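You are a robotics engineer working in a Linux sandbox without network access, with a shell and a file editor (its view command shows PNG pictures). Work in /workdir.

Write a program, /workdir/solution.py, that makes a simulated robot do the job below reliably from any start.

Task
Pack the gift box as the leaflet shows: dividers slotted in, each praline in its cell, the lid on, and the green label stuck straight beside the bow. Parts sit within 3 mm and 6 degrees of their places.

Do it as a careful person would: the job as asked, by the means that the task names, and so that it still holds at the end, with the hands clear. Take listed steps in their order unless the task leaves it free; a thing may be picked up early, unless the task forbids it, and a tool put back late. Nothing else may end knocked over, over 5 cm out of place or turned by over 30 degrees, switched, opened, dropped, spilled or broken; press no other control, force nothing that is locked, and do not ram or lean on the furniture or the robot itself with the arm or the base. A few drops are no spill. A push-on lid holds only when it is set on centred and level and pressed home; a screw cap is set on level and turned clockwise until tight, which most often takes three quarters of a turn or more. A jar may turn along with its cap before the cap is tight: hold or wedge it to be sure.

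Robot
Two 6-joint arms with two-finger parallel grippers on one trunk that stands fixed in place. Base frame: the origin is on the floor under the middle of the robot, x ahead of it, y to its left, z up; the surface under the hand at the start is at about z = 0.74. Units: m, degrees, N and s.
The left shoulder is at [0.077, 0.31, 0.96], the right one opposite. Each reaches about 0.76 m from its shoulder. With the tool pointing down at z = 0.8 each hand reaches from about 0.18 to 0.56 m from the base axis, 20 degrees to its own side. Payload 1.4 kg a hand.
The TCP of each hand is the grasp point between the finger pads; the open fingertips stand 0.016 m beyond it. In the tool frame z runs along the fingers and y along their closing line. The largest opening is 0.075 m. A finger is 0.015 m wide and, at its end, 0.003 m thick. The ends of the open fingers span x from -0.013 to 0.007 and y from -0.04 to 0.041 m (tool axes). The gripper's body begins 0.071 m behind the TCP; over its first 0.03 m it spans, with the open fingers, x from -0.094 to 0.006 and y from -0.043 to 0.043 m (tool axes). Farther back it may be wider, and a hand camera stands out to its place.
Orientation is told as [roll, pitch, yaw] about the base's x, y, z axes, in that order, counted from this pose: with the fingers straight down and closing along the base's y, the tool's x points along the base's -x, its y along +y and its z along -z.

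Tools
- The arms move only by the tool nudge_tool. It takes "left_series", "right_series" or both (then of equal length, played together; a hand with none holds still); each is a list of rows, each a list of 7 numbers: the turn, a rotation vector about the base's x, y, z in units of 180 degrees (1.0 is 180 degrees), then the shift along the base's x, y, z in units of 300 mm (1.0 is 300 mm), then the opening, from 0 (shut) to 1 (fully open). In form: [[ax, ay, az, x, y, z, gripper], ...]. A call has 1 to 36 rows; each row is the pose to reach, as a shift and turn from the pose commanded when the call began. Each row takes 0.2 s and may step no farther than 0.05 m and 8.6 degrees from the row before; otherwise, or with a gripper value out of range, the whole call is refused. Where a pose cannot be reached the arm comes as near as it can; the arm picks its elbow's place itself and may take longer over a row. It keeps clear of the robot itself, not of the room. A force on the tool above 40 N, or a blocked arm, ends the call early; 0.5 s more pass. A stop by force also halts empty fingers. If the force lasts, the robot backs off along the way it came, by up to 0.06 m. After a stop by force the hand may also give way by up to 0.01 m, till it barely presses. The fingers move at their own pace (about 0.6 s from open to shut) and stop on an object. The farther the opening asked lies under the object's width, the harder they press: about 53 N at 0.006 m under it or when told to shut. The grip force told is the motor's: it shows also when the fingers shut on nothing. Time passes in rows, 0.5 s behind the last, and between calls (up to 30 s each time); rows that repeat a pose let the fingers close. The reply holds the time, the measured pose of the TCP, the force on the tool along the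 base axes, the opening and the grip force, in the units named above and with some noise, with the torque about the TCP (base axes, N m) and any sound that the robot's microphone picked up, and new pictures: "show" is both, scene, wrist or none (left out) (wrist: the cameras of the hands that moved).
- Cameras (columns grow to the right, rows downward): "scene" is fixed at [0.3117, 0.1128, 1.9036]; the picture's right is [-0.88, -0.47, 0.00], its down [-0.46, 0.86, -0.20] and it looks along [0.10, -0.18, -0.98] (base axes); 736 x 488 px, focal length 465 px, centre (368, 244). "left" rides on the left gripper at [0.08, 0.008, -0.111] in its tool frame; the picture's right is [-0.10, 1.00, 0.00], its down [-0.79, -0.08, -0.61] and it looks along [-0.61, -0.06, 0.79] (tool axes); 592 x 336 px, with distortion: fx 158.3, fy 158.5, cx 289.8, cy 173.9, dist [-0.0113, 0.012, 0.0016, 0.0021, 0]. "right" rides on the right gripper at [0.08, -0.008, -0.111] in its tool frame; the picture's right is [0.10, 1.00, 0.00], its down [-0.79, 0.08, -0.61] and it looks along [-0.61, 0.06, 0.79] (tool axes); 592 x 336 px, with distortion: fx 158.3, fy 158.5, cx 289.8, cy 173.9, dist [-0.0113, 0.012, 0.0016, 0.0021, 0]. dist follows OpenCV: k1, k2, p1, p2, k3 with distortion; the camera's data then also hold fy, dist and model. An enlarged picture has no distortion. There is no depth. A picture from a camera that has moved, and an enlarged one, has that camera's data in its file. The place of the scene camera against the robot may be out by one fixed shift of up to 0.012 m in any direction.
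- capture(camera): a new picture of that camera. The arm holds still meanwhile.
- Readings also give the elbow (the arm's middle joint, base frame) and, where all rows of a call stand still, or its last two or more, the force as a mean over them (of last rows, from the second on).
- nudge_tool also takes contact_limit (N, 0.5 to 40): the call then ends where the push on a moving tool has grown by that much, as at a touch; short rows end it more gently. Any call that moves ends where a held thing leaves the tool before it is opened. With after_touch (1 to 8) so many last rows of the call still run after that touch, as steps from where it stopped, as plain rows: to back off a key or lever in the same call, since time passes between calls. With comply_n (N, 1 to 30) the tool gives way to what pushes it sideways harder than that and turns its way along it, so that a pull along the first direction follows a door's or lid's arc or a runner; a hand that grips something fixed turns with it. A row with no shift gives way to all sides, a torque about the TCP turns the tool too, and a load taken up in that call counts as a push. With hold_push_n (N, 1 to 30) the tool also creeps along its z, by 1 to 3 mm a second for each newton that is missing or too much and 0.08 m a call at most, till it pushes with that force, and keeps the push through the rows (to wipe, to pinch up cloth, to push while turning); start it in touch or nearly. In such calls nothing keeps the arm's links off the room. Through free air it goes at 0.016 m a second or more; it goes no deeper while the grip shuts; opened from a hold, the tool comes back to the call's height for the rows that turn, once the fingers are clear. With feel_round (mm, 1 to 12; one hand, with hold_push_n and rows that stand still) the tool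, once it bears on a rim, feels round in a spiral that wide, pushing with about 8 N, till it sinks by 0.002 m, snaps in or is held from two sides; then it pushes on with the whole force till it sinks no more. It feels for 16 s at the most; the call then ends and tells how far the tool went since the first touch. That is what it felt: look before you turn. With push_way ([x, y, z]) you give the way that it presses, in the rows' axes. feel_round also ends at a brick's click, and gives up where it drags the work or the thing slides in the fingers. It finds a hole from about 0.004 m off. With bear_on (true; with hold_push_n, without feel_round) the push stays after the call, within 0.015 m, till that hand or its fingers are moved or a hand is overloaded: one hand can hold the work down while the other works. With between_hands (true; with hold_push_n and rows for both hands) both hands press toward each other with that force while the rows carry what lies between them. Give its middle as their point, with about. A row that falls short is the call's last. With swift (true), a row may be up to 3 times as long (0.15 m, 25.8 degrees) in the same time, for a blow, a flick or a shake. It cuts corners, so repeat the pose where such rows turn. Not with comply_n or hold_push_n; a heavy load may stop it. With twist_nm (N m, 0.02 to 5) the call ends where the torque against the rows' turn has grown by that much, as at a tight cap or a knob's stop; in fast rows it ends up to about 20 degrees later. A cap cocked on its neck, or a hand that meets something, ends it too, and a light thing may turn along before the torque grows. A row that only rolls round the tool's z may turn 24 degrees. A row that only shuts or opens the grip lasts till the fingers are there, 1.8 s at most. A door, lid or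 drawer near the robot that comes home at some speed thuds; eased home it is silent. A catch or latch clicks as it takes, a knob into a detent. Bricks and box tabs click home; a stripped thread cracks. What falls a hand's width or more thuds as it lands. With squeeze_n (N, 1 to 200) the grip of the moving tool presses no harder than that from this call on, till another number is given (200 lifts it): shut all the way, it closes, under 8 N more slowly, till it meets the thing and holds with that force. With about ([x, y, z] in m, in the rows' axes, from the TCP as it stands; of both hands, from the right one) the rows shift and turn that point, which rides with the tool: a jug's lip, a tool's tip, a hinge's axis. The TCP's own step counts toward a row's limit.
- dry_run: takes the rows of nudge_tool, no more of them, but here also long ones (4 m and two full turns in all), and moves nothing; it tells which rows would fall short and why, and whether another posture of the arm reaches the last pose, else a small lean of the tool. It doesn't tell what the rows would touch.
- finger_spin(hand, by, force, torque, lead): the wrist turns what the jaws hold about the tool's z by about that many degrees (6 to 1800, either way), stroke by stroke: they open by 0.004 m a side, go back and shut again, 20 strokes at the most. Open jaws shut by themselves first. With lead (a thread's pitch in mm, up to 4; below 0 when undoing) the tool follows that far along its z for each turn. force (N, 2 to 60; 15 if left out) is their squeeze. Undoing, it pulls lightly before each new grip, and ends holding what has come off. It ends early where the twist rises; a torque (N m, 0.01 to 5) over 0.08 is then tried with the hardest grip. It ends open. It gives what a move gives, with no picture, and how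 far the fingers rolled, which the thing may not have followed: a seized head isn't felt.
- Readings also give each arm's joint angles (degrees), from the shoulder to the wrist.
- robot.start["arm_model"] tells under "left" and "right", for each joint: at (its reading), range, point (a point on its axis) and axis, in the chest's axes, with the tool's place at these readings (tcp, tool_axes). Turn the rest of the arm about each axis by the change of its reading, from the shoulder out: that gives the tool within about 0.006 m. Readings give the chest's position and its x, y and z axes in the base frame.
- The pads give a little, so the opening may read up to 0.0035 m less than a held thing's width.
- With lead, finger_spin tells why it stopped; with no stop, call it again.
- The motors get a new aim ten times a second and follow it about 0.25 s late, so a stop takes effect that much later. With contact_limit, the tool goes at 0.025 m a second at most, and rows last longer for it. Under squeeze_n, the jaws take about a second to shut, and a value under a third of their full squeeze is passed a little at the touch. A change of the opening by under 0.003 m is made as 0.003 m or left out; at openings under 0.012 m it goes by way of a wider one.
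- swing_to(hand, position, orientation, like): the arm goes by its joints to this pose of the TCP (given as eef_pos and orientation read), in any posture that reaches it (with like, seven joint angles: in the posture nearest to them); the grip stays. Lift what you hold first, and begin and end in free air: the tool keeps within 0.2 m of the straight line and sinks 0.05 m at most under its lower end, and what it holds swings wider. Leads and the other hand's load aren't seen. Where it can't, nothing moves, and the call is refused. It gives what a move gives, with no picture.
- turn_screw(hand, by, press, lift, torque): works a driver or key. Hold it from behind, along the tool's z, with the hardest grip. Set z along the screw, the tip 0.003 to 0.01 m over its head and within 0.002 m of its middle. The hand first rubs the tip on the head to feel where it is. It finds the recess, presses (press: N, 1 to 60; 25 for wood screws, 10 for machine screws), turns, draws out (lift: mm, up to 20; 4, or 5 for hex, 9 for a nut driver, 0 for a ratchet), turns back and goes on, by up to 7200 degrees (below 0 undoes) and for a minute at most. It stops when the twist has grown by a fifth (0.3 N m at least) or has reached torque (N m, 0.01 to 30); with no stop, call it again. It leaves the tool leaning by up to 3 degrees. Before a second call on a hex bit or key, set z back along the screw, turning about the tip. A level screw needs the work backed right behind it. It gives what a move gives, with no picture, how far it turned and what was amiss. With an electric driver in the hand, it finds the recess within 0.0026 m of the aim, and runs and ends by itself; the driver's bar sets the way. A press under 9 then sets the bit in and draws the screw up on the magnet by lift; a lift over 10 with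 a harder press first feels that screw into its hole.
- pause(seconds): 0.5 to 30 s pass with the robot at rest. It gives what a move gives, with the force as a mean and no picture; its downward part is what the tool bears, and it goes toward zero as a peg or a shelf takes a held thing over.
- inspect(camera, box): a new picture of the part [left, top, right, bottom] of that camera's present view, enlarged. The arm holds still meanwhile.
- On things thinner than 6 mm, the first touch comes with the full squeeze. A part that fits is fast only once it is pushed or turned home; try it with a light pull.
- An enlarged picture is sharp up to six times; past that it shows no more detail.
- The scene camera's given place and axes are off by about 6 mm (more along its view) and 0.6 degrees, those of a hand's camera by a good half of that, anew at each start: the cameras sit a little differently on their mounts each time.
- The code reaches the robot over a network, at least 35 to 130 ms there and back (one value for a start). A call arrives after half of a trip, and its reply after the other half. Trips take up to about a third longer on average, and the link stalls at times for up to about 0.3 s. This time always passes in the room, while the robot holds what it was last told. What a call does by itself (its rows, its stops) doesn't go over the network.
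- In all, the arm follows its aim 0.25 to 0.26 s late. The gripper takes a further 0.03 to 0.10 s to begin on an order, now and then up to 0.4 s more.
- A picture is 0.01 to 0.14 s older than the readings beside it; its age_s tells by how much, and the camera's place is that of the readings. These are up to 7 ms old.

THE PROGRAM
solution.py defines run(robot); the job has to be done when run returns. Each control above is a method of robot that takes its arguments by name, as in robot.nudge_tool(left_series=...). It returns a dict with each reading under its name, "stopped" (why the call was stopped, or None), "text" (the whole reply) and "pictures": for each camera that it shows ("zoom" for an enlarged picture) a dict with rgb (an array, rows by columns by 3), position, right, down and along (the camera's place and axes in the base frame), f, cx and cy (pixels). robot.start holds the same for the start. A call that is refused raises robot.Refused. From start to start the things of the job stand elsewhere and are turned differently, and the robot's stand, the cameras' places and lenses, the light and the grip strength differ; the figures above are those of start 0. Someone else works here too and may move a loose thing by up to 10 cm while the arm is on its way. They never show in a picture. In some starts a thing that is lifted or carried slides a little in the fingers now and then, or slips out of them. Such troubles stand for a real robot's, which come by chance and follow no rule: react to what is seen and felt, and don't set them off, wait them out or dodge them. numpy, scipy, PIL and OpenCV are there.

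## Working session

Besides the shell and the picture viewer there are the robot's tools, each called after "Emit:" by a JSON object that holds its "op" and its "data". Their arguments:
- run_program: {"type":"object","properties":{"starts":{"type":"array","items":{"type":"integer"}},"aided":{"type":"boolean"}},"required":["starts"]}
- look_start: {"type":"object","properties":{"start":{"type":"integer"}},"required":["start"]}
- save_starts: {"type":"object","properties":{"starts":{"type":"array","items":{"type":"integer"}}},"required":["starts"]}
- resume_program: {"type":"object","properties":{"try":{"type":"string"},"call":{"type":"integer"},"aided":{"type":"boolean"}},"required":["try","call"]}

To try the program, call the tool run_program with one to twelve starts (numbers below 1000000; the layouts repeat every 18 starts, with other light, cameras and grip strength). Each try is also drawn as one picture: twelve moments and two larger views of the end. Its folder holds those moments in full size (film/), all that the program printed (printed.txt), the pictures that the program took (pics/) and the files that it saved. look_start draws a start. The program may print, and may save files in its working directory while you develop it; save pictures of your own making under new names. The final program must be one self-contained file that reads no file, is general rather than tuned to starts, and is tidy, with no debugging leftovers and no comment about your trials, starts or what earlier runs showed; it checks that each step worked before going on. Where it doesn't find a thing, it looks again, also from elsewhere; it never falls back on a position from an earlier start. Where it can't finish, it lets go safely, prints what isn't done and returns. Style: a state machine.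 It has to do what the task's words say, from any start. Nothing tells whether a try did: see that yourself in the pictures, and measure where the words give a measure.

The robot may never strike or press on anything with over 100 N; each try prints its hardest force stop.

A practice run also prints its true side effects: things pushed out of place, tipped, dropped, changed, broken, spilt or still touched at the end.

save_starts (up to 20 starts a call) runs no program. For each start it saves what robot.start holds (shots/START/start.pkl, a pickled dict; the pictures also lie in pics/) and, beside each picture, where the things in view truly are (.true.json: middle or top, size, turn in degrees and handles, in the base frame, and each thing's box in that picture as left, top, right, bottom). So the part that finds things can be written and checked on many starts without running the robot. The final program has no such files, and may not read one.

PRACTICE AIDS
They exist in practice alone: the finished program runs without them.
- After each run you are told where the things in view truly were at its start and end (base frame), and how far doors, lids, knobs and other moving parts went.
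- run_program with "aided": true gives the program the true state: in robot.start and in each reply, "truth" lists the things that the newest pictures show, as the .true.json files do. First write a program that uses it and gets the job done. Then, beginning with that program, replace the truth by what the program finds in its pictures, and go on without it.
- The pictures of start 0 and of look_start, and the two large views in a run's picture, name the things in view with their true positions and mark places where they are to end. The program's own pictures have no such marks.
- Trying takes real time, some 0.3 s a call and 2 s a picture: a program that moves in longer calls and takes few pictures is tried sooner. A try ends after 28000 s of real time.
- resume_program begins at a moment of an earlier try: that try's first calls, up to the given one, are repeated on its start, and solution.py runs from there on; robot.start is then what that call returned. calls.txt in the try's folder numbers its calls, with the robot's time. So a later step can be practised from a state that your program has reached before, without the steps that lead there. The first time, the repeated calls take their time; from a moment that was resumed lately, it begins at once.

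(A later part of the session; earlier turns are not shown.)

```bash
cd /workdir && wc -l src/*.py && cat build.sh && cat tmp/ed.py && cat src/b_arm.py
```

```text
    98 src/a_geom.py
   232 src/b_arm.py
   237 src/c_vision.py
   270 src/d_parts.py
    54 src/e_calib.py
   103 src/f_room.py
   250 src/g_cell.py
   778 src/h_job.py
  2022 total
#!/bin/bash
# build.sh [exp.py ...] = dev build ; build.sh final = clean build
cd /workdir
if [ "$1" = final ]; then cat src/*.py | grep -v '#DEV$' | grep -v '^#MASKS' > solution.py; else cat src/*.py dev/trace.py $@ > solution.py; fi
python3 -m py_compile solution.py && rm -rf __pycache__
def sub(path, old, new, count=1):
    path='/workdir/'+path; s=open(path).read(); assert old in s, (path, old); open(path,'w').write(s.replace(old,new,count))
def between(path, start, end, new):
    path='/workdir/'+path; s=open(path).read(); i=s.index(start); j=s.index(end,i) if end else len(s); open(path,'w').write(s[:i]+new+s[j:])

# ---------------------------------------------------------------------------- the arms

FINGERS_DOWN = rot_y(180)
FULL_OPENING, LEAST_OPENING = 0.075, 0.0035
FINGERTIP = 0.016
# A finger's cross-sections along the tool's z: (z, x of its slanted edge, thickness).
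FINGER_SECTIONS = np.array([(FINGERTIP, -0.005, 0.003), (-0.009, -0.029, 0.008),
                            (-0.03, -0.052, 0.017), (-0.068, -0.094, 0.027)])
UPPER_ARM, FOREARM, WRIST = 0.264, (0.245, 0.06), 0.074
WRIST_TO_TCP = shift(0.1663, 0, -0.044) @ rot_y(90)
TCP_TO_WRIST = inv(WRIST_TO_TCP)
JOINT_LOW = np.array([-148, -88, 22, -88, 2, -118.0])
JOINT_HIGH = np.array([173, 118, 175, 88, 178, 118.0])
COMFORT = np.array([20, 20, 40, 20, 20, 20.0])
FRICTION_BAND = np.array([0.3, 1.15, 0.75, 0.62, 0.65, 0.6])
ALL_BUT_ELBOW, SMOOTH_JOINTS = [0, 1, 3, 4, 5], [0, 3, 4, 5]


class Kinematics:
    """Closed-form model of one arm; side is 1 for the left and -1 for the right one."""

    def __init__(self, side, displacement=0.0):
        self.side = side
        self.shoulder = np.array([0.06, 0.3 * side, 0.96]) + displacement

    def forward(self, q):
        s = self.side
        return (pose(self.shoulder, (0, 0, -s * q[0])) @ pose((0.02, 0, 0), (0, q[1], 0))
                @ pose((0, 0, UPPER_ARM), (0, q[2] - 90, 0))
                @ pose((FOREARM[0], 0, FOREARM[1]), (0, q[3], 0))
                @ pose((WRIST, 0, 0), (0, 0, s * (q[4] - 90))) @ rot_x(-s * q[5]) @ WRIST_TO_TCP)

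    def inverse(self, tool):
        wrist = tool @ TCP_TO_WRIST
        x, y, z = (wrist[:3, 3] - self.shoulder).tolist()
        azimuth = heading((x, y))
        m = (rot_z(-azimuth) @ wrist).tolist()
        pitch = math.atan2(-m[2][0], m[0][0])
        swing, roll = heading((math.hypot(m[0][0], m[2][0]), m[1][0])), heading((m[1][1], -m[1][2]))
        out, rise = math.hypot(x, y) - 0.02 - WRIST * math.cos(pitch), z + WRIST * math.sin(pitch)
        a, b, d = UPPER_ARM, math.hypot(*FOREARM), math.hypot(out, rise)
        bend, lift = (math.degrees(math.acos(max(-1, min(cosine, 1))))
                      for cosine in ((d * d - a * a - b * b) / (2 * a * b), (a * a + d * d - b * b) / (2 * a * d)))
        upper, elbow = 90 - heading((out, rise)) - lift, bend + heading(FOREARM)
        return np.array([-self.side * azimuth, upper, elbow, math.degrees(pitch) - upper - elbow + 90,
                         90 + self.side * swing, -self.side * roll])

    def nearest(self, tool, q, free, height_weight=1.0):
        """Joint angles that put the TCP at the tool's position, moving only the free joints."""
        def miss(angles):
            now = self.forward(angles)
            return np.r_[(tool[:3, 3] - now[:3, 3]) * [1e3, 1e3, 1e3 * height_weight],
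                         rotation_vector(tool @ inv(now)) * [0.3, 0.3, 1.5]]
        q = q.copy()
        for _ in range(2):
            error = miss(q)
            slopes = np.array([error - miss(q + 0.01 * np.eye(6)[j]) for j in free]).T / 0.01
            q[free] += np.linalg.lstsq(slopes, error, rcond=None)[0]
        return q

    def strain(self, tool):
        """What it costs to hold this pose: nothing while all joints are well within their range."""
        q = self.inverse(tool)
        margins = np.minimum(q - JOINT_LOW, JOINT_HIGH - q)
        return np.inf if margins.min() < 2 else float(np.square(np.maximum(1 - margins / COMFORT, 0)).sum())

    def line(self, start, end, step):
        distance, angle = gap(start, end)
        count = int(max(distance / step, angle / 6)) + 1
        return [np.clip(self.inverse(blend(start, end, (k + 1) / count)), JOINT_LOW, JOINT_HIGH)
                for k in range(count)]

    def azimuth(self, point):
        return heading(np.asarray(point)[:2] - self.shoulder[:2])

    def radius(self, point):
        return norm(np.asarray(point)[:2] - self.shoulder[:2])


class Arm:
    """Moves one arm. Each joint is led by its friction band, so that it stops where it should.

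    Poses and joint angles are the readings corrected by the joints' calibrated offsets.
    """

    def __init__(self, robot, readings, name):
        self.robot, self.readings, self.name = robot, readings, name
        self.stated = self.model = Kinematics(1 if name == "left" else -1)
        self.offsets, self.calibrated = np.zeros(6), False
        if "pictures" not in readings or name not in readings["pictures"]: return  #DEV
        self.command = self.reading
        self.lens = readings["pictures"][name]
        self.stated_mount = self.mount = inv(self.reading) @ stated_camera(self.lens)
        self.gains = np.ones(3)
        self.grip = min(1.0, self.opening / FULL_OPENING)
        self.lead = {1: FRICTION_BAND.copy(), -1: -FRICTION_BAND}

    @property
    def reading(self):
        roll, pitch, yaw = self.readings[self.name + "_orientation"]
        return at(self.readings[self.name + "_eef_pos"],
                  rot_z(yaw) @ rot_y(pitch) @ rot_x(roll) @ FINGERS_DOWN)

    @property
    def joints(self):
        return self.stated.inverse(self.reading) + self.offsets

    @property
    def pose(self):
        return self.model.forward(self.joints)

    @property
    def opening(self):
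        return self.readings[self.name + "_opening"]

    @property
    def slack(self):
        """The command's offset at which no joint is pushed either way."""
        return (self.lead[1] + self.lead[-1]) / 2

    def send(self, commands, **options):
        """Plays commanded poses, split up to fit the row limits."""
        poses, last = [], self.command
        for target in commands:
            distance, angle = gap(last, target)
            count = int(max(distance / 0.048, angle / 8.3)) + 1
            poses += [blend(last, target, (k + 1) / count) for k in range(count)]
            last = target
        fell_short = False
        for first in range(0, len(poses), 36):
            part = poses[first:first + 36]
            rows = [[*rotation_vector(p @ inv(self.command)) / 180,
                     *(p[:3, 3] - self.command[:3, 3]) / 0.3, self.grip] for p in part]
            reply = self.robot.nudge_tool(**{self.name + "_series": np.array(rows).tolist()}, **options)
            self.readings.update(reply)
            self.command = part[-1]
            if reply["stopped"]:
                self.command = self.reading
                self.lead = {1: FRICTION_BAND.copy(), -1: -FRICTION_BAND}
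                raise Setback(reply["stopped"])
            fell_short |= "out of reach" in reply["text"]
        if fell_short:
            self.command = self.reading
            self.swing(self.pose)

    def follow(self, path, free=True):
        """Follows a path of joint angles and eases off. In free air it learns from where it came to rest."""
        last, way, commands = self.joints, np.zeros(6), []
        for q in path:
            moving = np.abs(q - last) > 0.06
            way = np.where(moving, np.sign(q - last), way)
            last = np.where(moving, q, last)
            leads = np.where(way > 0, self.lead[1], np.where(way < 0, self.lead[-1], self.slack))
            commands.append(self.stated.forward(last + leads - self.offsets))
        commands += [commands[-1]] * 2 + [self.stated.forward(last + self.slack - self.offsets)]
        self.send(commands)
        lesson = np.clip(0.5 * (last - self.joints), -0.25, 0.25) * free
        for sign in (1, -1):
            learned = self.lead[sign] + np.where(way == sign, lesson, 0)
            self.lead[sign] = sign * np.clip(sign * learned, 0.4 * FRICTION_BAND, 1.9 * FRICTION_BAND)

    def line(self, *targets, step=0.03, free=True):
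        """Moves the TCP along straight lines, at most step metres per row."""
        stops = (self.pose, *targets)
        self.follow([q for a, b in zip(stops, targets) for q in self.model.line(a, b, step)], free)

    def creep(self, target, step=0.003):
        """A short, slow and exact move. The elbow, which sticks and jumps, stays as it is."""
        start, q, path = self.pose, self.joints, []
        count = int(gap(start, target)[0] / step) + 1
        for k in range(count):
            q = self.model.nearest(blend(start, target, (k + 1) / count), q, ALL_BUT_ELBOW)
            path.append(q)
        self.follow(path)

    def settle(self, target, sideways=0.0005, height=0.0015, tries=6):
        """Repeats small corrections, each with the smoothest joints that can make it."""
        for _ in range(tries):
            off = target[:3, 3] - self.pose[:3, 3]
            turn = rotation_vector(target @ inv(self.pose))
            LOG("  settle", off * 1e3, turn)  #DEV
            if norm(turn[:2]) > 1.3 or norm(off) > 0.008:
                self.line(target, step=0.01)
            elif abs(off[2]) > height or norm(off[:2]) > sideways or abs(turn[2]) > 0.3:
                smooth = self.model.nearest(target, self.joints, SMOOTH_JOINTS, 0.05)
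                if abs(self.model.forward(smooth)[2, 3] - target[2, 3]) < height:
                    self.follow([smooth])
                else:
                    self.creep(target)
            else:
                break

    def swing(self, target):
        """Goes by the joints, in free air. This also tells where the command stands."""
        joints = self.model.inverse(target) - self.offsets
        command = self.stated.forward(joints)
        turn = command @ inv(FINGERS_DOWN)
        angles = np.degrees([np.arctan2(turn[2, 1], turn[2, 2]), -np.arcsin(turn[2, 0]),
                             np.arctan2(turn[1, 0], turn[0, 0])])
        self.readings.update(self.robot.swing_to(
            hand=self.name, position=command[:3, 3].tolist(), orientation=angles.tolist(),
            like=np.insert(joints, 2, 0).tolist()))
        self.command = command

    def open_to(self, width, **options):
        self.grip = float(np.clip(width / FULL_OPENING, 0, 1))
        self.send([self.command], **options)

    def close(self, force=200):
        """Shuts the fingers and returns the width at which they stop."""
        self.open_to(0, squeeze_n=force)
        return self.opening

    def facing(self, point, tilt, turn=0.0):
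        """The tool at a point, leaning away from the shoulder and rolled round its own axis."""
        return at(point, rot_z(self.model.azimuth(point)) @ rot_y(-tilt) @ rot_z(turn) @ FINGERS_DOWN)

    def look(self, points, border=0.01):
        """An enlarged picture of the hand camera that takes in these points."""
        seen = apply(inv(self.pose @ self.mount), points).reshape(-1, 3)
        depth = np.maximum(seen[:, 2:], 0.05)
        pixels = seen[:, :2] / depth * self.lens["f"] + [self.lens["cx"], self.lens["cy"]]
        size, margin = np.array(self.lens["rgb"].shape[1::-1]), border * self.lens["f"] / depth
        low, high = (pixels - margin).min(0), (pixels + margin).max(0)
        half = size / 2 * np.clip(((high - low) / size).max(), 1 / 5, 0.9)
        middle = np.clip((low + high) / 2, half, size - half)
        box = np.r_[middle - half, middle + half].round().astype(int).tolist()
        picture = self.robot.inspect(camera=self.name, box=box)["pictures"]["zoom"]
        joints = self.stated.inverse(stated_camera(picture) @ inv(self.stated_mount)) + self.offsets
        tool = self.model.forward(joints)
        return View(picture, tool @ self.mount, tool, self.opening, self.gains)
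```

```bash
cd /workdir && cat src/h_job.py | head -520
```

```text
# ---------------------------------------------------------------------------- the job

WORK_POSE = (0.355, -0.16, 150)
SHOW_POINT, STAGE = (0.37, -0.15, 0.855), (0.31, 0.03)
WALL_OPENING, PLATE_OPENING, PRALINE_OPENING, CELL_OPENING = 0.016, 0.02, 0.044, 0.028
DIVIDER_GRIP, CELL_GRIP, PRALINE_SQUEEZE = 0.0085, 0.012, 3
LABEL_OPENING, DAB_OPENING, LABEL_SLOPE = 0.03, 0.022, 25
EASY_REACH = 0.66
ATTEMPTS = 10


def pinch(arm, thickness, what, force=200):
    """Shuts the fingers on a thing. The pads give, so the opening reads less than its thickness."""
    width = arm.close(force)
    LOG("pinch", width)  #DEV
    if not max(0.25 * thickness, thickness - 0.013) < width < 1.02 * thickness + 0.001:
        raise Setback("the fingers missed the " + what)


def lookout(arm, praline, grip):
    """The pose above a grip from which a praline is measured. The camera must not see it too flat."""
    return raised(grounded(praline.pose) @ grip, max(0.03, 0.09 - (grip @ arm.mount)[2, 3]))


class Packer(Workplace):
    """The states of the job. Each does one step, checks it and returns the next state."""

    def __init__(self, robot):
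        super().__init__(robot)
        self.box_place = self.rack_home = self.label_place = self.lost = None
        self.rack_pulled = self.closed = self.label_laid = self.labelled = False
        self.unchecked, self.tries = [], Counter()
        self.drift = np.array([0, 0.0008])

    def undone(self):
        """The steps of the leaflet that are still to do."""
        steps = [("slot in a divider", divider in self.slotted) for divider in DIVIDERS]
        steps += [("pack a %s praline" % cell.kind.name, cell in self.packed) for cell in CELLS]
        steps += [("put the lid on", self.closed), ("stick the label on", self.labelled)]
        return [step for step, done in steps if not done]

    def start(self):
        for arm in (self.left, self.right):
            arm.swing(resting_pose(arm))
        self.parked = {"left", "right"}
        return self.choose

    def choose(self):
        """Goes on with what a hand holds, or else with the first thing that is not done."""
        if self.missing and not (self.load and self.load.thing is self.missing):
            return self.look_again
        if self.load:
            carriers = {BOX: self.set_box, LID: self.set_lid, LABEL: self.aim_label}
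            carriers.update(dict.fromkeys(DIVIDERS, self.show_divider))
            return carriers.get(self.load.thing, self.place_praline if self.load.goal is not None else self.stage_praline)
        for wanted, state in ((not self.right.calibrated, self.calibrate_right),
                              (LID not in self.known and not self.closed, self.survey_near),
                              (self.unchecked, self.check_praline),
                              (self.lost, self.search_praline),
                              (PACKAGE in self.known and not self.closed, self.check_lid),
                              (self.box_astray(), self.take_box),
                              (not self.left.calibrated, self.calibrate_left),
                              (len(self.slotted) < len(DIVIDERS), self.take_divider),
                              (LABEL not in self.known and not self.closed, self.survey_far),
                              (len(self.packed) < len(CELLS), self.take_praline),
                              (not self.closed, self.take_lid),
                              (not self.labelled, self.press_label if self.label_laid else self.take_label)):
            if wanted:
                return state
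        return self.finish

    def recover(self):
        """Lifts the hands off the work after a setback. A hand keeps what it still holds."""
        for arm in (self.right, self.left):
            if arm.name in self.parked:
                continue
            arm.send([arm.command] * 4)
            if self.load and self.load.arm is arm and not self.load.present:
                self.note_loss()
            if arm.grip == 0 and not (self.load and self.load.arm is arm):
                arm.open_to(arm.opening + 0.004)
            arm.line(raised(arm.pose, np.clip(0.83 - arm.pose[2, 3], 0.005, 0.05)), step=0.006, free=False)
        return self.choose

    def note_loss(self):
        """Notes where to look for what has slipped out of the fingers. It may have moved packed pralines."""
        thing, frame, self.load = self.load.thing, self.load.pose, None
        if thing in (BOX, LID):
            self.unchecked += self.packed
            self.known[thing], self.missing = at((*frame[:2, 3], TABLE), level(frame)), thing
        elif isinstance(thing, Praline):
            self.lost = thing, frame[:3, 3]

    def look_again(self):
        self.find(self.missing)
        return self.choose

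    def finish(self):
        """Sets down what a hand still holds, clears the hands away and tells what is not done."""
        if self.load:
            load, spot = self.load, self.free_spot(self.load)
            self.travel(load.arm, load.tool(raised(spot, 0.02)))
            load.arm.line(load.tool(spot), step=0.004, free=False)
            self.let_go(load.arm, load.width + 0.012)
        for arm in (self.right, self.left):
            self.park(arm)

    def free_spot(self, load):
        """A place on the table with room for what a hand holds."""
        solids, arm = self.solids(load.thing), load.arm
        frames = [(np.hypot(x - load.pose[0, 3], y - load.pose[1, 3]), at((x, y, TABLE), level(load.pose)))
                  for x, y in product(np.arange(0.25, 0.6, 0.04), np.arange(-0.4, 0.45, 0.04))]
        return cheapest(frames, lambda frame: self.cost(arm, load.tool(raised(frame, 0.01)), PLATE_OPENING, solids[1:])
                        + crowding(clearance(frame, footprint(load.thing), solids[1:]), 0.02), "set the part down")

    # ------------------------------------------------------------------------ getting ready

    def calibrate_right(self):
        self.calibrate(self.right)
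        return self.choose

    def calibrate_left(self):
        self.calibrate(self.left)
        return self.choose

    def survey_near(self):
        self.rack_home = self.find(RACK)
        for point in ((0.3, -0.03), (0.46, 0.0)):
            self.note_pralines(self.overview(self.right, point))
        self.find(LID)
        return self.choose

    def survey_far(self):
        self.find(LABEL)
        for point in LOOKOUTS[Praline][:4]:
            self.note_pralines(self.overview(self.left, point))
        LOG([(p.kind.name[0], V(p.pose)[:2]) for p in self.loose])  #DEV
        return self.choose

    def box_astray(self):
        """Whether the open box is still to be brought to its working place, or has left it."""
        if self.box_place is None or BOX not in self.known:
            return not self.closed
        distance, angle = gap(self.known[BOX], self.box_place)
        return distance > 0.035 or angle > 12

    def take_box(self):
        """Takes the box by a wall to carry it to a free place that suits both arms."""
        arm, box, solids = self.right, self.known[BOX], self.solids(BOX)
        x, y, yaw = WORK_POSE
        places = [(norm([dx / 0.04, dy / 0.05, turn / 20]) ** 2, pose((x + dx, y + dy, TABLE), UP * (yaw + turn)))
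                  for dx, dy, turn in product(np.arange(-0.015, 0.05, 0.015), np.arange(-0.06, 0.1, 0.015), range(-10, 31, 10))]
        obstacles = self.solids(BOX, *self.packed)[1:]
        place = cheapest(places, lambda frame: 3 * crowding(clearance(frame, footprint(BOX), obstacles), 0.05),
                         "find room for the box")
        spots, depth = ((0,), 0.007) if self.slotted else ((-PITCH / 2, PITCH / 2), 0.012)
        grips = [(tilt / 60, shift(y=side * (BOX_WIDTH - WALL) / 2) @ plate_grip(along, BOX_HEIGHT - depth, tilt, turn), place @ rot_z(flip))
                 for side, along, tilt, turn, flip in product((-1, 1), spots, range(0, 41, 10), (0, 180), (0,) if self.slotted else (0, 180))]
        grip, goal = cheapest(grips, lambda grip, goal: sum(self.cost(arm, frame @ grip, WALL_OPENING, solids, 0.004)
                                                            for frame in (box, goal)), "take the box")
        self.approach(arm, BOX, grip, WALL_OPENING)
        pinch(arm, WALL, "box")
        self.load, self.box_place = Load(arm, BOX, inv(grip), goal), place
        return self.set_box

    def set_box(self):
        arm, load = self.right, self.load
        self.travel(arm, load.tool(raised(load.goal, 0.012)), 0.79)
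        self.known[BOX] = load.pose
        self.measure(arm, BOX)
        arm.line(load.goal @ inv(self.known[BOX]) @ arm.pose, step=0.004, free=False)
        self.known[BOX] = self.box_place
        self.let_go(arm, WALL_OPENING)
        self.unchecked += self.packed
        self.measure(arm, BOX)
        return self.choose

    # ------------------------------------------------------------------------ dividers

    def divider_grip(self, divider, rack):
        """The best way to move a divider: (cost, (grip, its place in the box's frame))."""
        arm, solids = self.right, self.solids(divider)
        spots = (-PITCH / 2, PITCH / 2) if divider is LONG_DIVIDER else (-0.016, -0.012, 0.012, 0.016)
        grips = [(tilt, plate_grip(along, DIVIDER_GRIP, tilt, turn))
                 for along, tilt, turn in product(spots, range(-10, 36, 5), (0, 180))]
        options = [(abs(tilt) / 40 + arm.model.strain(rack @ divider.slot @ grip), grip, divider.place @ rot_z(flip))
                   for tilt, grip in grips for flip in (0, 180)]
        return best_of(options, lambda grip, place: self.cost(arm, self.known[BOX] @ place @ grip, 0.008, solids, 0.005))

    def take_divider(self):
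        """Draws the next divider out of the rack; a rack that was pulled near is first pushed back with it."""
        arm, divider, rack = self.right, DIVIDERS[len(self.slotted)], self.known[RACK]
        push_back = self.rack_pulled and divider is not LONG_DIVIDER
        cost, way = self.divider_grip(divider, self.rack_home if push_back else rack)
        LOG("divider", round(cost, 2))  #DEV
        if cost > 2 and push_back:
            self.rack_home = blend(self.rack_home, rack, 0.25)
            raise Setback("the rack cannot be pushed all the way back")
        if cost > 2:
            return self.pull_rack
        grip, place = way
        self.approach(arm, RACK, divider.slot @ grip, PLATE_OPENING)
        pinch(arm, DIVIDER_THICKNESS, "divider")
        if push_back:
            self.slide_rack(self.rack_home)
            self.rack_pulled = False
        self.load = Load(arm, divider, inv(grip), place)
        arm.line(raised(arm.pose, 0.012), step=0.003, free=False)
        return self.show_divider

    def slide_rack(self, goal):
        """Slides the rack by the divider in the fingers. The arm yields to its friction, so it aims further."""
        arm, aim = self.right, self.right.pose
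        held = inv(aim) @ self.known[RACK]
        for _ in range(4):
            left = (goal[:3, 3] - self.known[RACK][:3, 3]) * (1, 1, 0)
            LOG("rack left", left * 1e3, arm.readings["right_ft_force"])  #DEV
            if norm(left) < 0.007:
                break
            aim = pose(left) @ aim
            if gap(aim, pose(left) @ arm.pose)[0] > 0.025:
                break
            arm.line(aim, step=0.005, free=False)
            self.known[RACK] = arm.pose @ held
            self.measure(arm, RACK)
        arm.line(arm.pose, free=False)

    def pull_rack(self):
        """Pulls the rack by a short divider, just far enough to bring the next divider within reach."""
        arm, rack, solids = self.right, level(self.known[RACK]), self.solids(RACK)[1:]
        wanted, *others = DIVIDERS[len(self.slotted):]
        ways = [(other, *self.divider_grip(other, rack)) for other in others]
        grip = cheapest([(cost + 30 * abs(other.slot[1, 3]), other.slot @ way[0]) for other, cost, way in ways if way],
                        lambda _: 0, "reach the rack")
        goals = [(np.hypot(x, y) / 0.1, rack @ shift(x, y)) for x, y in product(np.arange(-0.12, -0.02, 0.015), np.arange(-0.06, 0.07, 0.02))]
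        goal = cheapest(goals, lambda goal: self.divider_grip(wanted, goal @ shift(0.008))[0] + arm.model.strain(goal @ grip)
                        + crowding(clearance(goal, footprint(RACK), solids), 0.02), "bring the rack within reach")
        LOG("pull", V(inv(rack) @ goal))  #DEV
        self.approach(arm, RACK, grip, PLATE_OPENING)
        pinch(arm, DIVIDER_THICKNESS, "divider")
        self.rack_pulled = wanted is LONG_DIVIDER
        self.slide_rack(goal)
        self.let_go(arm, PLATE_OPENING)
        self.measure(arm, RACK)
        return self.choose

    def show_divider(self):
        """The left camera measures from the side how the divider sits in the right hand."""
        arm, eye, load, divider = self.right, self.left, self.load, self.load.thing
        point = np.array(SHOW_POINT)
        sideways = [(0, load.tool(pose(point, UP * (eye.model.azimuth(point) + turn)))) for turn in (-90, 90)]
        self.travel(arm, cheapest(sideways, arm.model.strain, "show a divider"))
        self.travel(eye, eye.facing(point, 64) @ shift(0.035, 0, -0.15), alone=False)
        view = eye.look(apply(load.pose, cuboid(*divider.size)), 0.02)
        plate = track(view, divider.edges, load.pose, (0.01, 0.006, 0.01, 1, 10, 2), (40, 24, 12, 6, 3, 2))
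        fingers = track(view, pinching_edges, at(load.tool(plate.pose)[:3, 3], arm.pose),
                        (0.008, 0.0003, 0.008, 0.2, 1, 0.2), (20, 12, 6, 3, 2))
        grip = inv(plate.pose) @ fingers.pose
        LOG("shown %.2f %.2f" % (plate.share, fingers.share), V(grip @ load.held), V(inv(arm.pose) @ fingers.pose))  #DEV
        if min(plate.share, fingers.share) < 0.5:
            raise Setback("the divider is not seen clearly in the fingers")
        load.held = inv(at(grip[:3, 3] * (1, 0, 1), rot_y(rotation_vector(grip @ load.held)[1]) @ inv(load.held)))
        return self.insert_divider

    def insert_divider(self):
        """Dips one end under the rim, feels the wall with it and slides the divider down into its guides."""
        arm, load, divider = self.right, self.load, self.load.thing
        way = np.sign(apply(inv(load.held), arm.mount[:3, 3])[0])
        outward = -np.sign(apply(inv(self.known[BOX] @ load.goal), arm.model.shoulder)[1])
        rise, dip = (14, 5) if divider is LONG_DIVIDER else (6.5, 3)

        def tool(push, depth, rise=0, side=0):
            """Millimetres: the leading end's push and depth under the rim, the other end's rise, the side step."""
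            end = shift(way * (divider.length / 2 + push / 1e3), outward * side / 1e3, BOX_HEIGHT - FLOOR - depth / 1e3)
            slant = rot_y(way * np.degrees(rise / 1e3 / divider.length))
            return load.tool(self.known[BOX] @ load.goal @ end @ slant @ shift(-way * divider.length / 2))

        def standing():
< truncated lines 281-289 >
... so the divider enters the guides' funnels from the inner side.
        arm.settle(tool(push, 7, side=-1.5), 0.0006, 0.001, 4)
        LOG("entered", V(inv(self.known[BOX] @ load.goal) @ load.pose), way, outward)  #DEV
        arm.line(tool(push, 12, side=-1.5), tool(push, 19, side=1), step=0.0008, free=False)
        LOG("swept", V(inv(self.known[BOX] @ load.goal) @ load.pose), arm.readings["right_ft_force"])  #DEV
        for depth, allowed in ((22, 0.008), (30, 0.004)):
            arm.line(tool(push, depth), step=0.003, free=False)
            LOG("height", V(inv(self.known[BOX] @ load.goal) @ load.pose), arm.readings["right_ft_force"])  #DEV
            if standing()[2] > allowed:
                raise Setback("a divider stands %.0f mm high" % (standing()[2] * 1e3))
        self.let_go(arm, 0.008)
        self.slotted.append(divider)
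        return self.choose

    # ------------------------------------------------------------------------ pralines

    def open_cells(self):
        """The empty cells of the row that is being filled."""
        empty = [cell for cell in CELLS if cell not in self.packed]
        return {cell.kind: cell for cell in empty if cell.pose[1, 3] == empty[0].pose[1, 3]}

    def access(self, arm, praline, grip, opening, solids):
        """What it costs to get at a loose praline with this grip, and to see it on the way."""
        frame, above = grounded(praline.pose), lookout(arm, praline, grip)
        sight = np.linspace(frame[:3, 3] + UP * 0.02, (above @ arm.mount)[:3, 3], 8)[2:]
        hidden = min(solid.distance(sight).min() for solid in solids) < 0.013
        failures = sum(distance < 0.04 and angle < 25 for distance, angle in (gap(above, tool) for tool in self.blind))
        closing = np.vstack([hand_spheres(part * opening) for part in (1, 0.85, 0.7, 0.55)])
        return crowding(clearance(frame @ grip, closing, solids), 0.007) + 3 * hidden + 2 * failures

    def fetch_grip(self, arm, praline):
        """The best grip to bring a loose praline near: (cost, (grip, no place in the box))."""
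        solids, kind, frame = self.solids(praline), praline.kind, praline.pose
        radial = arm.model.azimuth(frame[:3, 3]) - yaw_of(frame)
        directions = np.arange(90, 450, kind.flats) if kind.flats else radial + np.arange(-90, 91, 15)
        grips = [(abs(tilt - 15) / 40 + abs(wrap(direction - radial)) / 150, round_grip(direction, tilt, 0.007))
                 for direction, tilt in product(directions, range(0, 51, 5))]
        return best_of([(cost + arm.model.strain(frame @ grip), grip, None) for cost, grip in grips],
                       lambda grip, _: self.access(arm, praline, grip, PRALINE_OPENING, solids))

    def raking_grip(self, arm, praline):
        """The best way to lay the shut fingers over a praline's far edge: (cost, (grip, the pull))."""
        solids, frame, pulls = self.solids(praline), grounded(praline.pose), []
        azimuth = arm.model.azimuth(frame[:3, 3])
        for turn, length in product(range(-60, 61, 20), (0.03, 0.045, 0.06)):
            pull = pose(apply(rot_z(azimuth + turn), (-length, 0, 0)))
            path = np.linspace(frame[:3, 3], (pull @ frame)[:3, 3], 4)[1:]
            room = min(solid.distance(path).min() for solid in solids[1:]) - Praline.size[0] / 2
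            pulls.append((abs(turn) / 100 + crowding(room, 0.02) + max(arm.model.radius(path[-1]) - EASY_REACH, 0) / 0.03, pull))
        grips = [((0.02 - beyond) / 0.01 + abs(abs(roll) - 90) / 60, hook_grip(azimuth - yaw_of(frame) + turn, tilt, roll, beyond))
                 for turn, tilt, roll, beyond in product(range(-20, 21, 10), range(54, 76, 3), (-105, -90, -75, 75, 90, 105),
                                                         (0.018, 0.012, 0.005))]
        grips = [(cost + arm.model.strain(frame @ grip), grip) for cost, grip in grips]
        return best_of([(cost + extra, grip, pull) for cost, grip in grips for extra, pull in pulls],
                       lambda grip, pull: self.access(arm, praline, grip, 0.0, solids)
                       + self.cost(arm, pull @ frame @ grip, 0.0, solids), 0.3)

    def packing_grip(self, arm, praline):
        """The best grip to put a praline into its cell: (cost, (grip, its place in the box's frame))."""
        solids, kind, box = self.solids(praline), praline.kind, self.known[BOX]
        cell, options = self.open_cells()[kind], []
        for direction, tilt in product((-90, 90), (10, 15, 20, 25)):
            grip = round_grip(direction, tilt, CELL_GRIP)
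            placing = abs(tilt - 15) / 20 + arm.model.strain(box @ cell.pose @ grip)
            options += [(placing + arm.model.strain(praline.pose @ rot_z(turn) @ grip), rot_z(turn) @ grip, cell.pose @ rot_z(-turn))
                        for turn in np.arange(0, 360 * np.isfinite(placing), kind.period or 15)]
        return best_of([(cost + abs(wrap(heading(-(praline.pose @ grip)[:3, 0]) - arm.model.azimuth(praline.pose[:3, 3]))) / 150, grip, place)
                        for cost, grip, place in options],
                       lambda grip, _: self.access(arm, praline, grip, PRALINE_OPENING, solids))

    def take_praline(self):
        """Takes a staged praline for its cell, or else the handiest one that the row needs."""
        needed = [praline for praline in self.loose if praline.kind in self.open_cells()]
        if not needed:
            return self.search_praline
        options = [(arm.model.radius(praline.pose[:3, 3]) / 0.1 + extra, arm, praline, plan)
                   for praline in needed for arm in (self.left, self.right)
                   for extra, plan in ((0, self.fetch_grip), (6, self.raking_grip))]
        options += [(-9, self.right, praline, self.packing_grip) for praline in needed if praline.staged]
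        arm, praline, plan = cheapest(options, lambda arm, praline, plan: plan(arm, praline)[0], "reach a praline")
        if plan == self.raking_grip:
            return partial(self.rake_praline, arm, praline)
        grip, place = self.close_in(arm, praline, plan, PRALINE_OPENING)
        arm.line(raised(praline.pose @ grip, 0.02), raised(praline.pose @ grip, 0.001), step=0.008)
        arm.settle(praline.pose @ grip, 0.001, 0.0015, 3)
        pinch(arm, praline.kind.width, "praline", PRALINE_SQUEEZE)
        self.loose.remove(praline)
        held = inv(grip)
        held[::2, 3] = (inv(arm.pose) @ praline.pose)[::2, 3]
        self.load = Load(arm, praline, held, place)
        return self.choose

    def close_in(self, arm, praline, plan, opening):
        """Hovers over a loose praline until a look shows it under the fingers. Returns the planned way."""
        arm.grip, way = opening / FULL_OPENING, None
        for _ in range(6):
            cost, way = (cost, way) if way else plan(arm, praline)
            if not way:
                raise Setback("there is no grip on the %s praline" % praline.kind.name)
            self.travel(arm, lookout(arm, praline, way[0]), 0.79)
            moved = self.measure_praline(arm, praline)
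            distance, angle = gap(arm.pose, lookout(arm, praline, way[0]))
            if angle > 12 or self.cost(arm, grounded(praline.pose) @ way[0], opening, self.solids(praline), 0.007) > cost + 0.5:
                way = None
            elif moved < 0.012 and distance < 0.02:
                LOG("take", arm.name, plan.__name__, "%.2f" % cost, V(way[0]))  #DEV
                return way
        raise Setback("the %s praline keeps moving" % praline.kind.name)

    def rake_praline(self, arm, praline):
        """Draws a praline that offers no grip to a better place with the fingertips."""
        grip, pull = self.close_in(arm, praline, self.raking_grip, 0.0)
        target = praline.pose @ grip
        arm.settle(raised(target, 0.015), 0.002, 0.003, 3)
        arm.line(target, pull @ target, step=0.003, free=False)
        LOG("raked", V(pull), V(inv(pull @ target) @ arm.pose), arm.readings[arm.name + "_ft_force"])  #DEV
        arm.line(raised(arm.pose, 0.035), step=0.008)
        before, praline.pose = praline.pose, pull @ praline.pose
        self.measure_praline(arm, praline)
        if gap(before, praline.pose)[0] < 0.01:
            raise Setback("the %s praline does not come nearer" % praline.kind.name)
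        return self.choose

    def look_down(self, frame, height):
        """Brings the right camera straight over a place in the box, and measures the box."""
        arm, solids = self.right, self.solids()
        leans = [(abs(tilt + 15) / 20, rot_z(turn) @ rot_y(-tilt) @ FINGERS_DOWN)
                 for turn, tilt in product((-110, -90, -70, 70, 90, 110), range(-20, 6, 5))]
        above = cheapest([(cost, frame @ pose(UP * height - apply(lean, arm.mount[:3, 3])) @ lean) for cost, lean in leans],
                         lambda tool: self.cost(arm, self.known[BOX] @ tool, CELL_OPENING, solids), "look into the box")
        self.hover(arm, BOX, lambda: self.known[BOX] @ above)

    def search_box(self, kinds):
        """Looks for a stray praline of these kinds in the cells and on top of them."""
        self.right.grip = 1.0
        self.look_down(np.eye(4), 0.21)
        box = self.known[BOX]
        view = self.right.look(apply(box, BOX.corners), 0.03)
        for kind in kinds:
            for _, point in kind.spots(view, around(box[:3, 3], 0.14)):
                fit = kind.locate(view, point, box[2, 3] + np.array([FLOOR, 0.014, 0.026]), (0.008, 0.008, 0.005, 8, 8))
                place = inv(box) @ fit.pose
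                cell = min(CELLS, key=lambda cell: norm(cell.pose[:2, 3] - place[:2, 3]))
                LOG("stray", kind.name, "%.2f" % fit.share, V(place), CELLS.index(cell))  #DEV
                off = norm(cell.pose[:2, 3] - place[:2, 3])
                if fit.share < 0.4 or off > 0.03 or (cell in self.packed and cell.kind is kind and off < 0.007):
                    continue
                if place[2, 3] > 0.013 or cell in self.packed:
                    self.loose.append(Praline(kind, level(fit.pose)))
                else:
                    self.unchecked.append(cell if cell.kind is kind else Praline(kind, cell.pose))
                return True
        return False

    def search_praline(self):
        """Looks for missing pralines: in the box, where one was lost, and then all over the table."""
        def count(kind):
            return sum(praline.kind is kind for praline in self.loose + self.packed)
        wanted = [self.lost[0].kind] if self.lost else list(self.open_cells())
        before = sum(map(count, wanted))
        found = self.search_box(wanted)
        for point in ([self.lost[1]] if self.lost else []) + list(LOOKOUTS[Praline]):
            if found:
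                self.lost = None
                return self.choose
            self.note_pralines(self.overview(self.arm_for(point), point))
            found = sum(map(count, wanted)) > before
        raise Setback("a praline is not to be seen")

    def stage_praline(self):
        """Sets the praline down on a free spot, turned so that the right hand can pack it."""
        load, solids = self.load, self.solids()
        arm, praline = load.arm, load.thing

        def cost(frame):
            total = self.cost(arm, load.tool(frame), PRALINE_OPENING, solids)
            return total if np.isinf(total) else total + self.packing_grip(self.right, Praline(praline.kind, frame))[0]
        radial = yaw_of(load.pose) - heading(-arm.pose[:3, 0])
        points = np.array([(x, y, TABLE) for x, y in product(np.arange(0.25, 0.5, 0.03), np.arange(-0.06, 0.16, 0.03))])
        rooms = np.min([solid.distance(points) for solid in solids[1:]], axis=0) - Praline.size[0] / 2
        frame = cheapest([(norm(point[:2] - STAGE) / 0.1 + crowding(room, 0.045) + abs(turn) / 100,
                           pose(point, UP * (arm.model.azimuth(point) + radial + turn)))
                          for point, room in zip(points, rooms) for turn in range(-90, 91, 15 if praline.kind.flats else 30)],
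                         cost, "set a praline down", 0.4)
        LOG("stage", V(frame))  #DEV
        self.travel(arm, load.tool(raised(frame, 0.012)), 0.79)
        arm.line(load.tool(raised(frame, 0.002)), step=0.004, free=False)
        praline.pose, praline.staged = at((*load.pose[:2, 3], TABLE), level(load.pose)), True
        self.loose.append(praline)
        self.let_go(arm, PRALINE_OPENING, 0.03)
        return self.choose

    def place_praline(self):
        """Looks at the box and at the praline in the fingers, and sets the praline into its cell."""
        load, arm, kind = self.load, self.right, self.load.thing.kind
        cell = self.open_cells()[kind]
        self.hover(arm, BOX, lambda: load.tool(raised(self.known[BOX] @ load.goal, BOX_HEIGHT + 0.004)))
        frame = load.pose @ inv(load.goal) @ cell.pose
        view, spread = arm.look(apply(frame, cuboid(*Praline.size)), 0.02), (0.0005, 0.004, 0.0007, 3, 0.3, 2 if kind.flats else 0.1)
        fit = max((kind.fit(view, frame, spread, on_gold=on_gold) for on_gold in (False, True)), key=lambda fit: fit.share)
        LOG("in hand %.2f" % fit.share, V(inv(frame) @ fit.pose))  #DEV
        if fit.share > 0.35:
            load.held = inv(arm.pose) @ at(fit.pose[:3, 3], load.pose)
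        target = load.tool(self.known[BOX] @ shift(*-self.drift, 0.0035) @ load.goal)
        arm.line(raised(target, 0.02), raised(target, 0.001), step=0.005)
        arm.settle(target, 0.0006, 0.0015)
        LOG("release", V(inv(self.known[BOX] @ load.goal) @ load.pose), TRUE(self, cell))  #DEV
        if gap(arm.pose, target)[0] > 0.005:
            raise Setback("the %s praline does not go into its cell" % kind.name)
        # A wider opening would wedge the fingers in the cell.
        self.let_go(arm, CELL_OPENING)
        self.unchecked.append(cell)
        return partial(self.check_praline, learn=0.3)

    def check_praline(self, learn=0.0):
        """Looks straight down into a cell. What a praline just set in is off by corrects the aim for the next."""
        cell = self.unchecked[0]
        kind = cell.kind
        self.look_down(cell.pose, 0.165)
        frame = self.known[BOX] @ cell.pose
        view = self.right.look(apply(frame, cuboid(*Praline.size)), 0.015)
        fit = kind.fit(view, frame, (0.004, 0.004, 0.0003, 0.3, 0.3, 8 if kind.flats else 0.1), np.arange(0, kind.flats or 1, 15), True)
        off = inv(frame) @ fit.pose
        turn = wrap(yaw_of(off), kind.period or 360)
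        LOG("check", kind.name, "%.2f" % fit.share, V(off), TRUE(self, cell))  #DEV
        self.packed = [other for other in self.packed if other is not cell]
        if fit.share < 0.4:
            self.lost = self.unchecked.pop(0), frame[:3, 3]
            raise Setback("the %s praline is not in its cell" % kind.name)
        self.drift += learn * np.clip(off[:2, 3], -0.002, 0.002)
        if cell not in CELLS or abs(turn) > 40:
            return partial(self.lift_praline, off)
```

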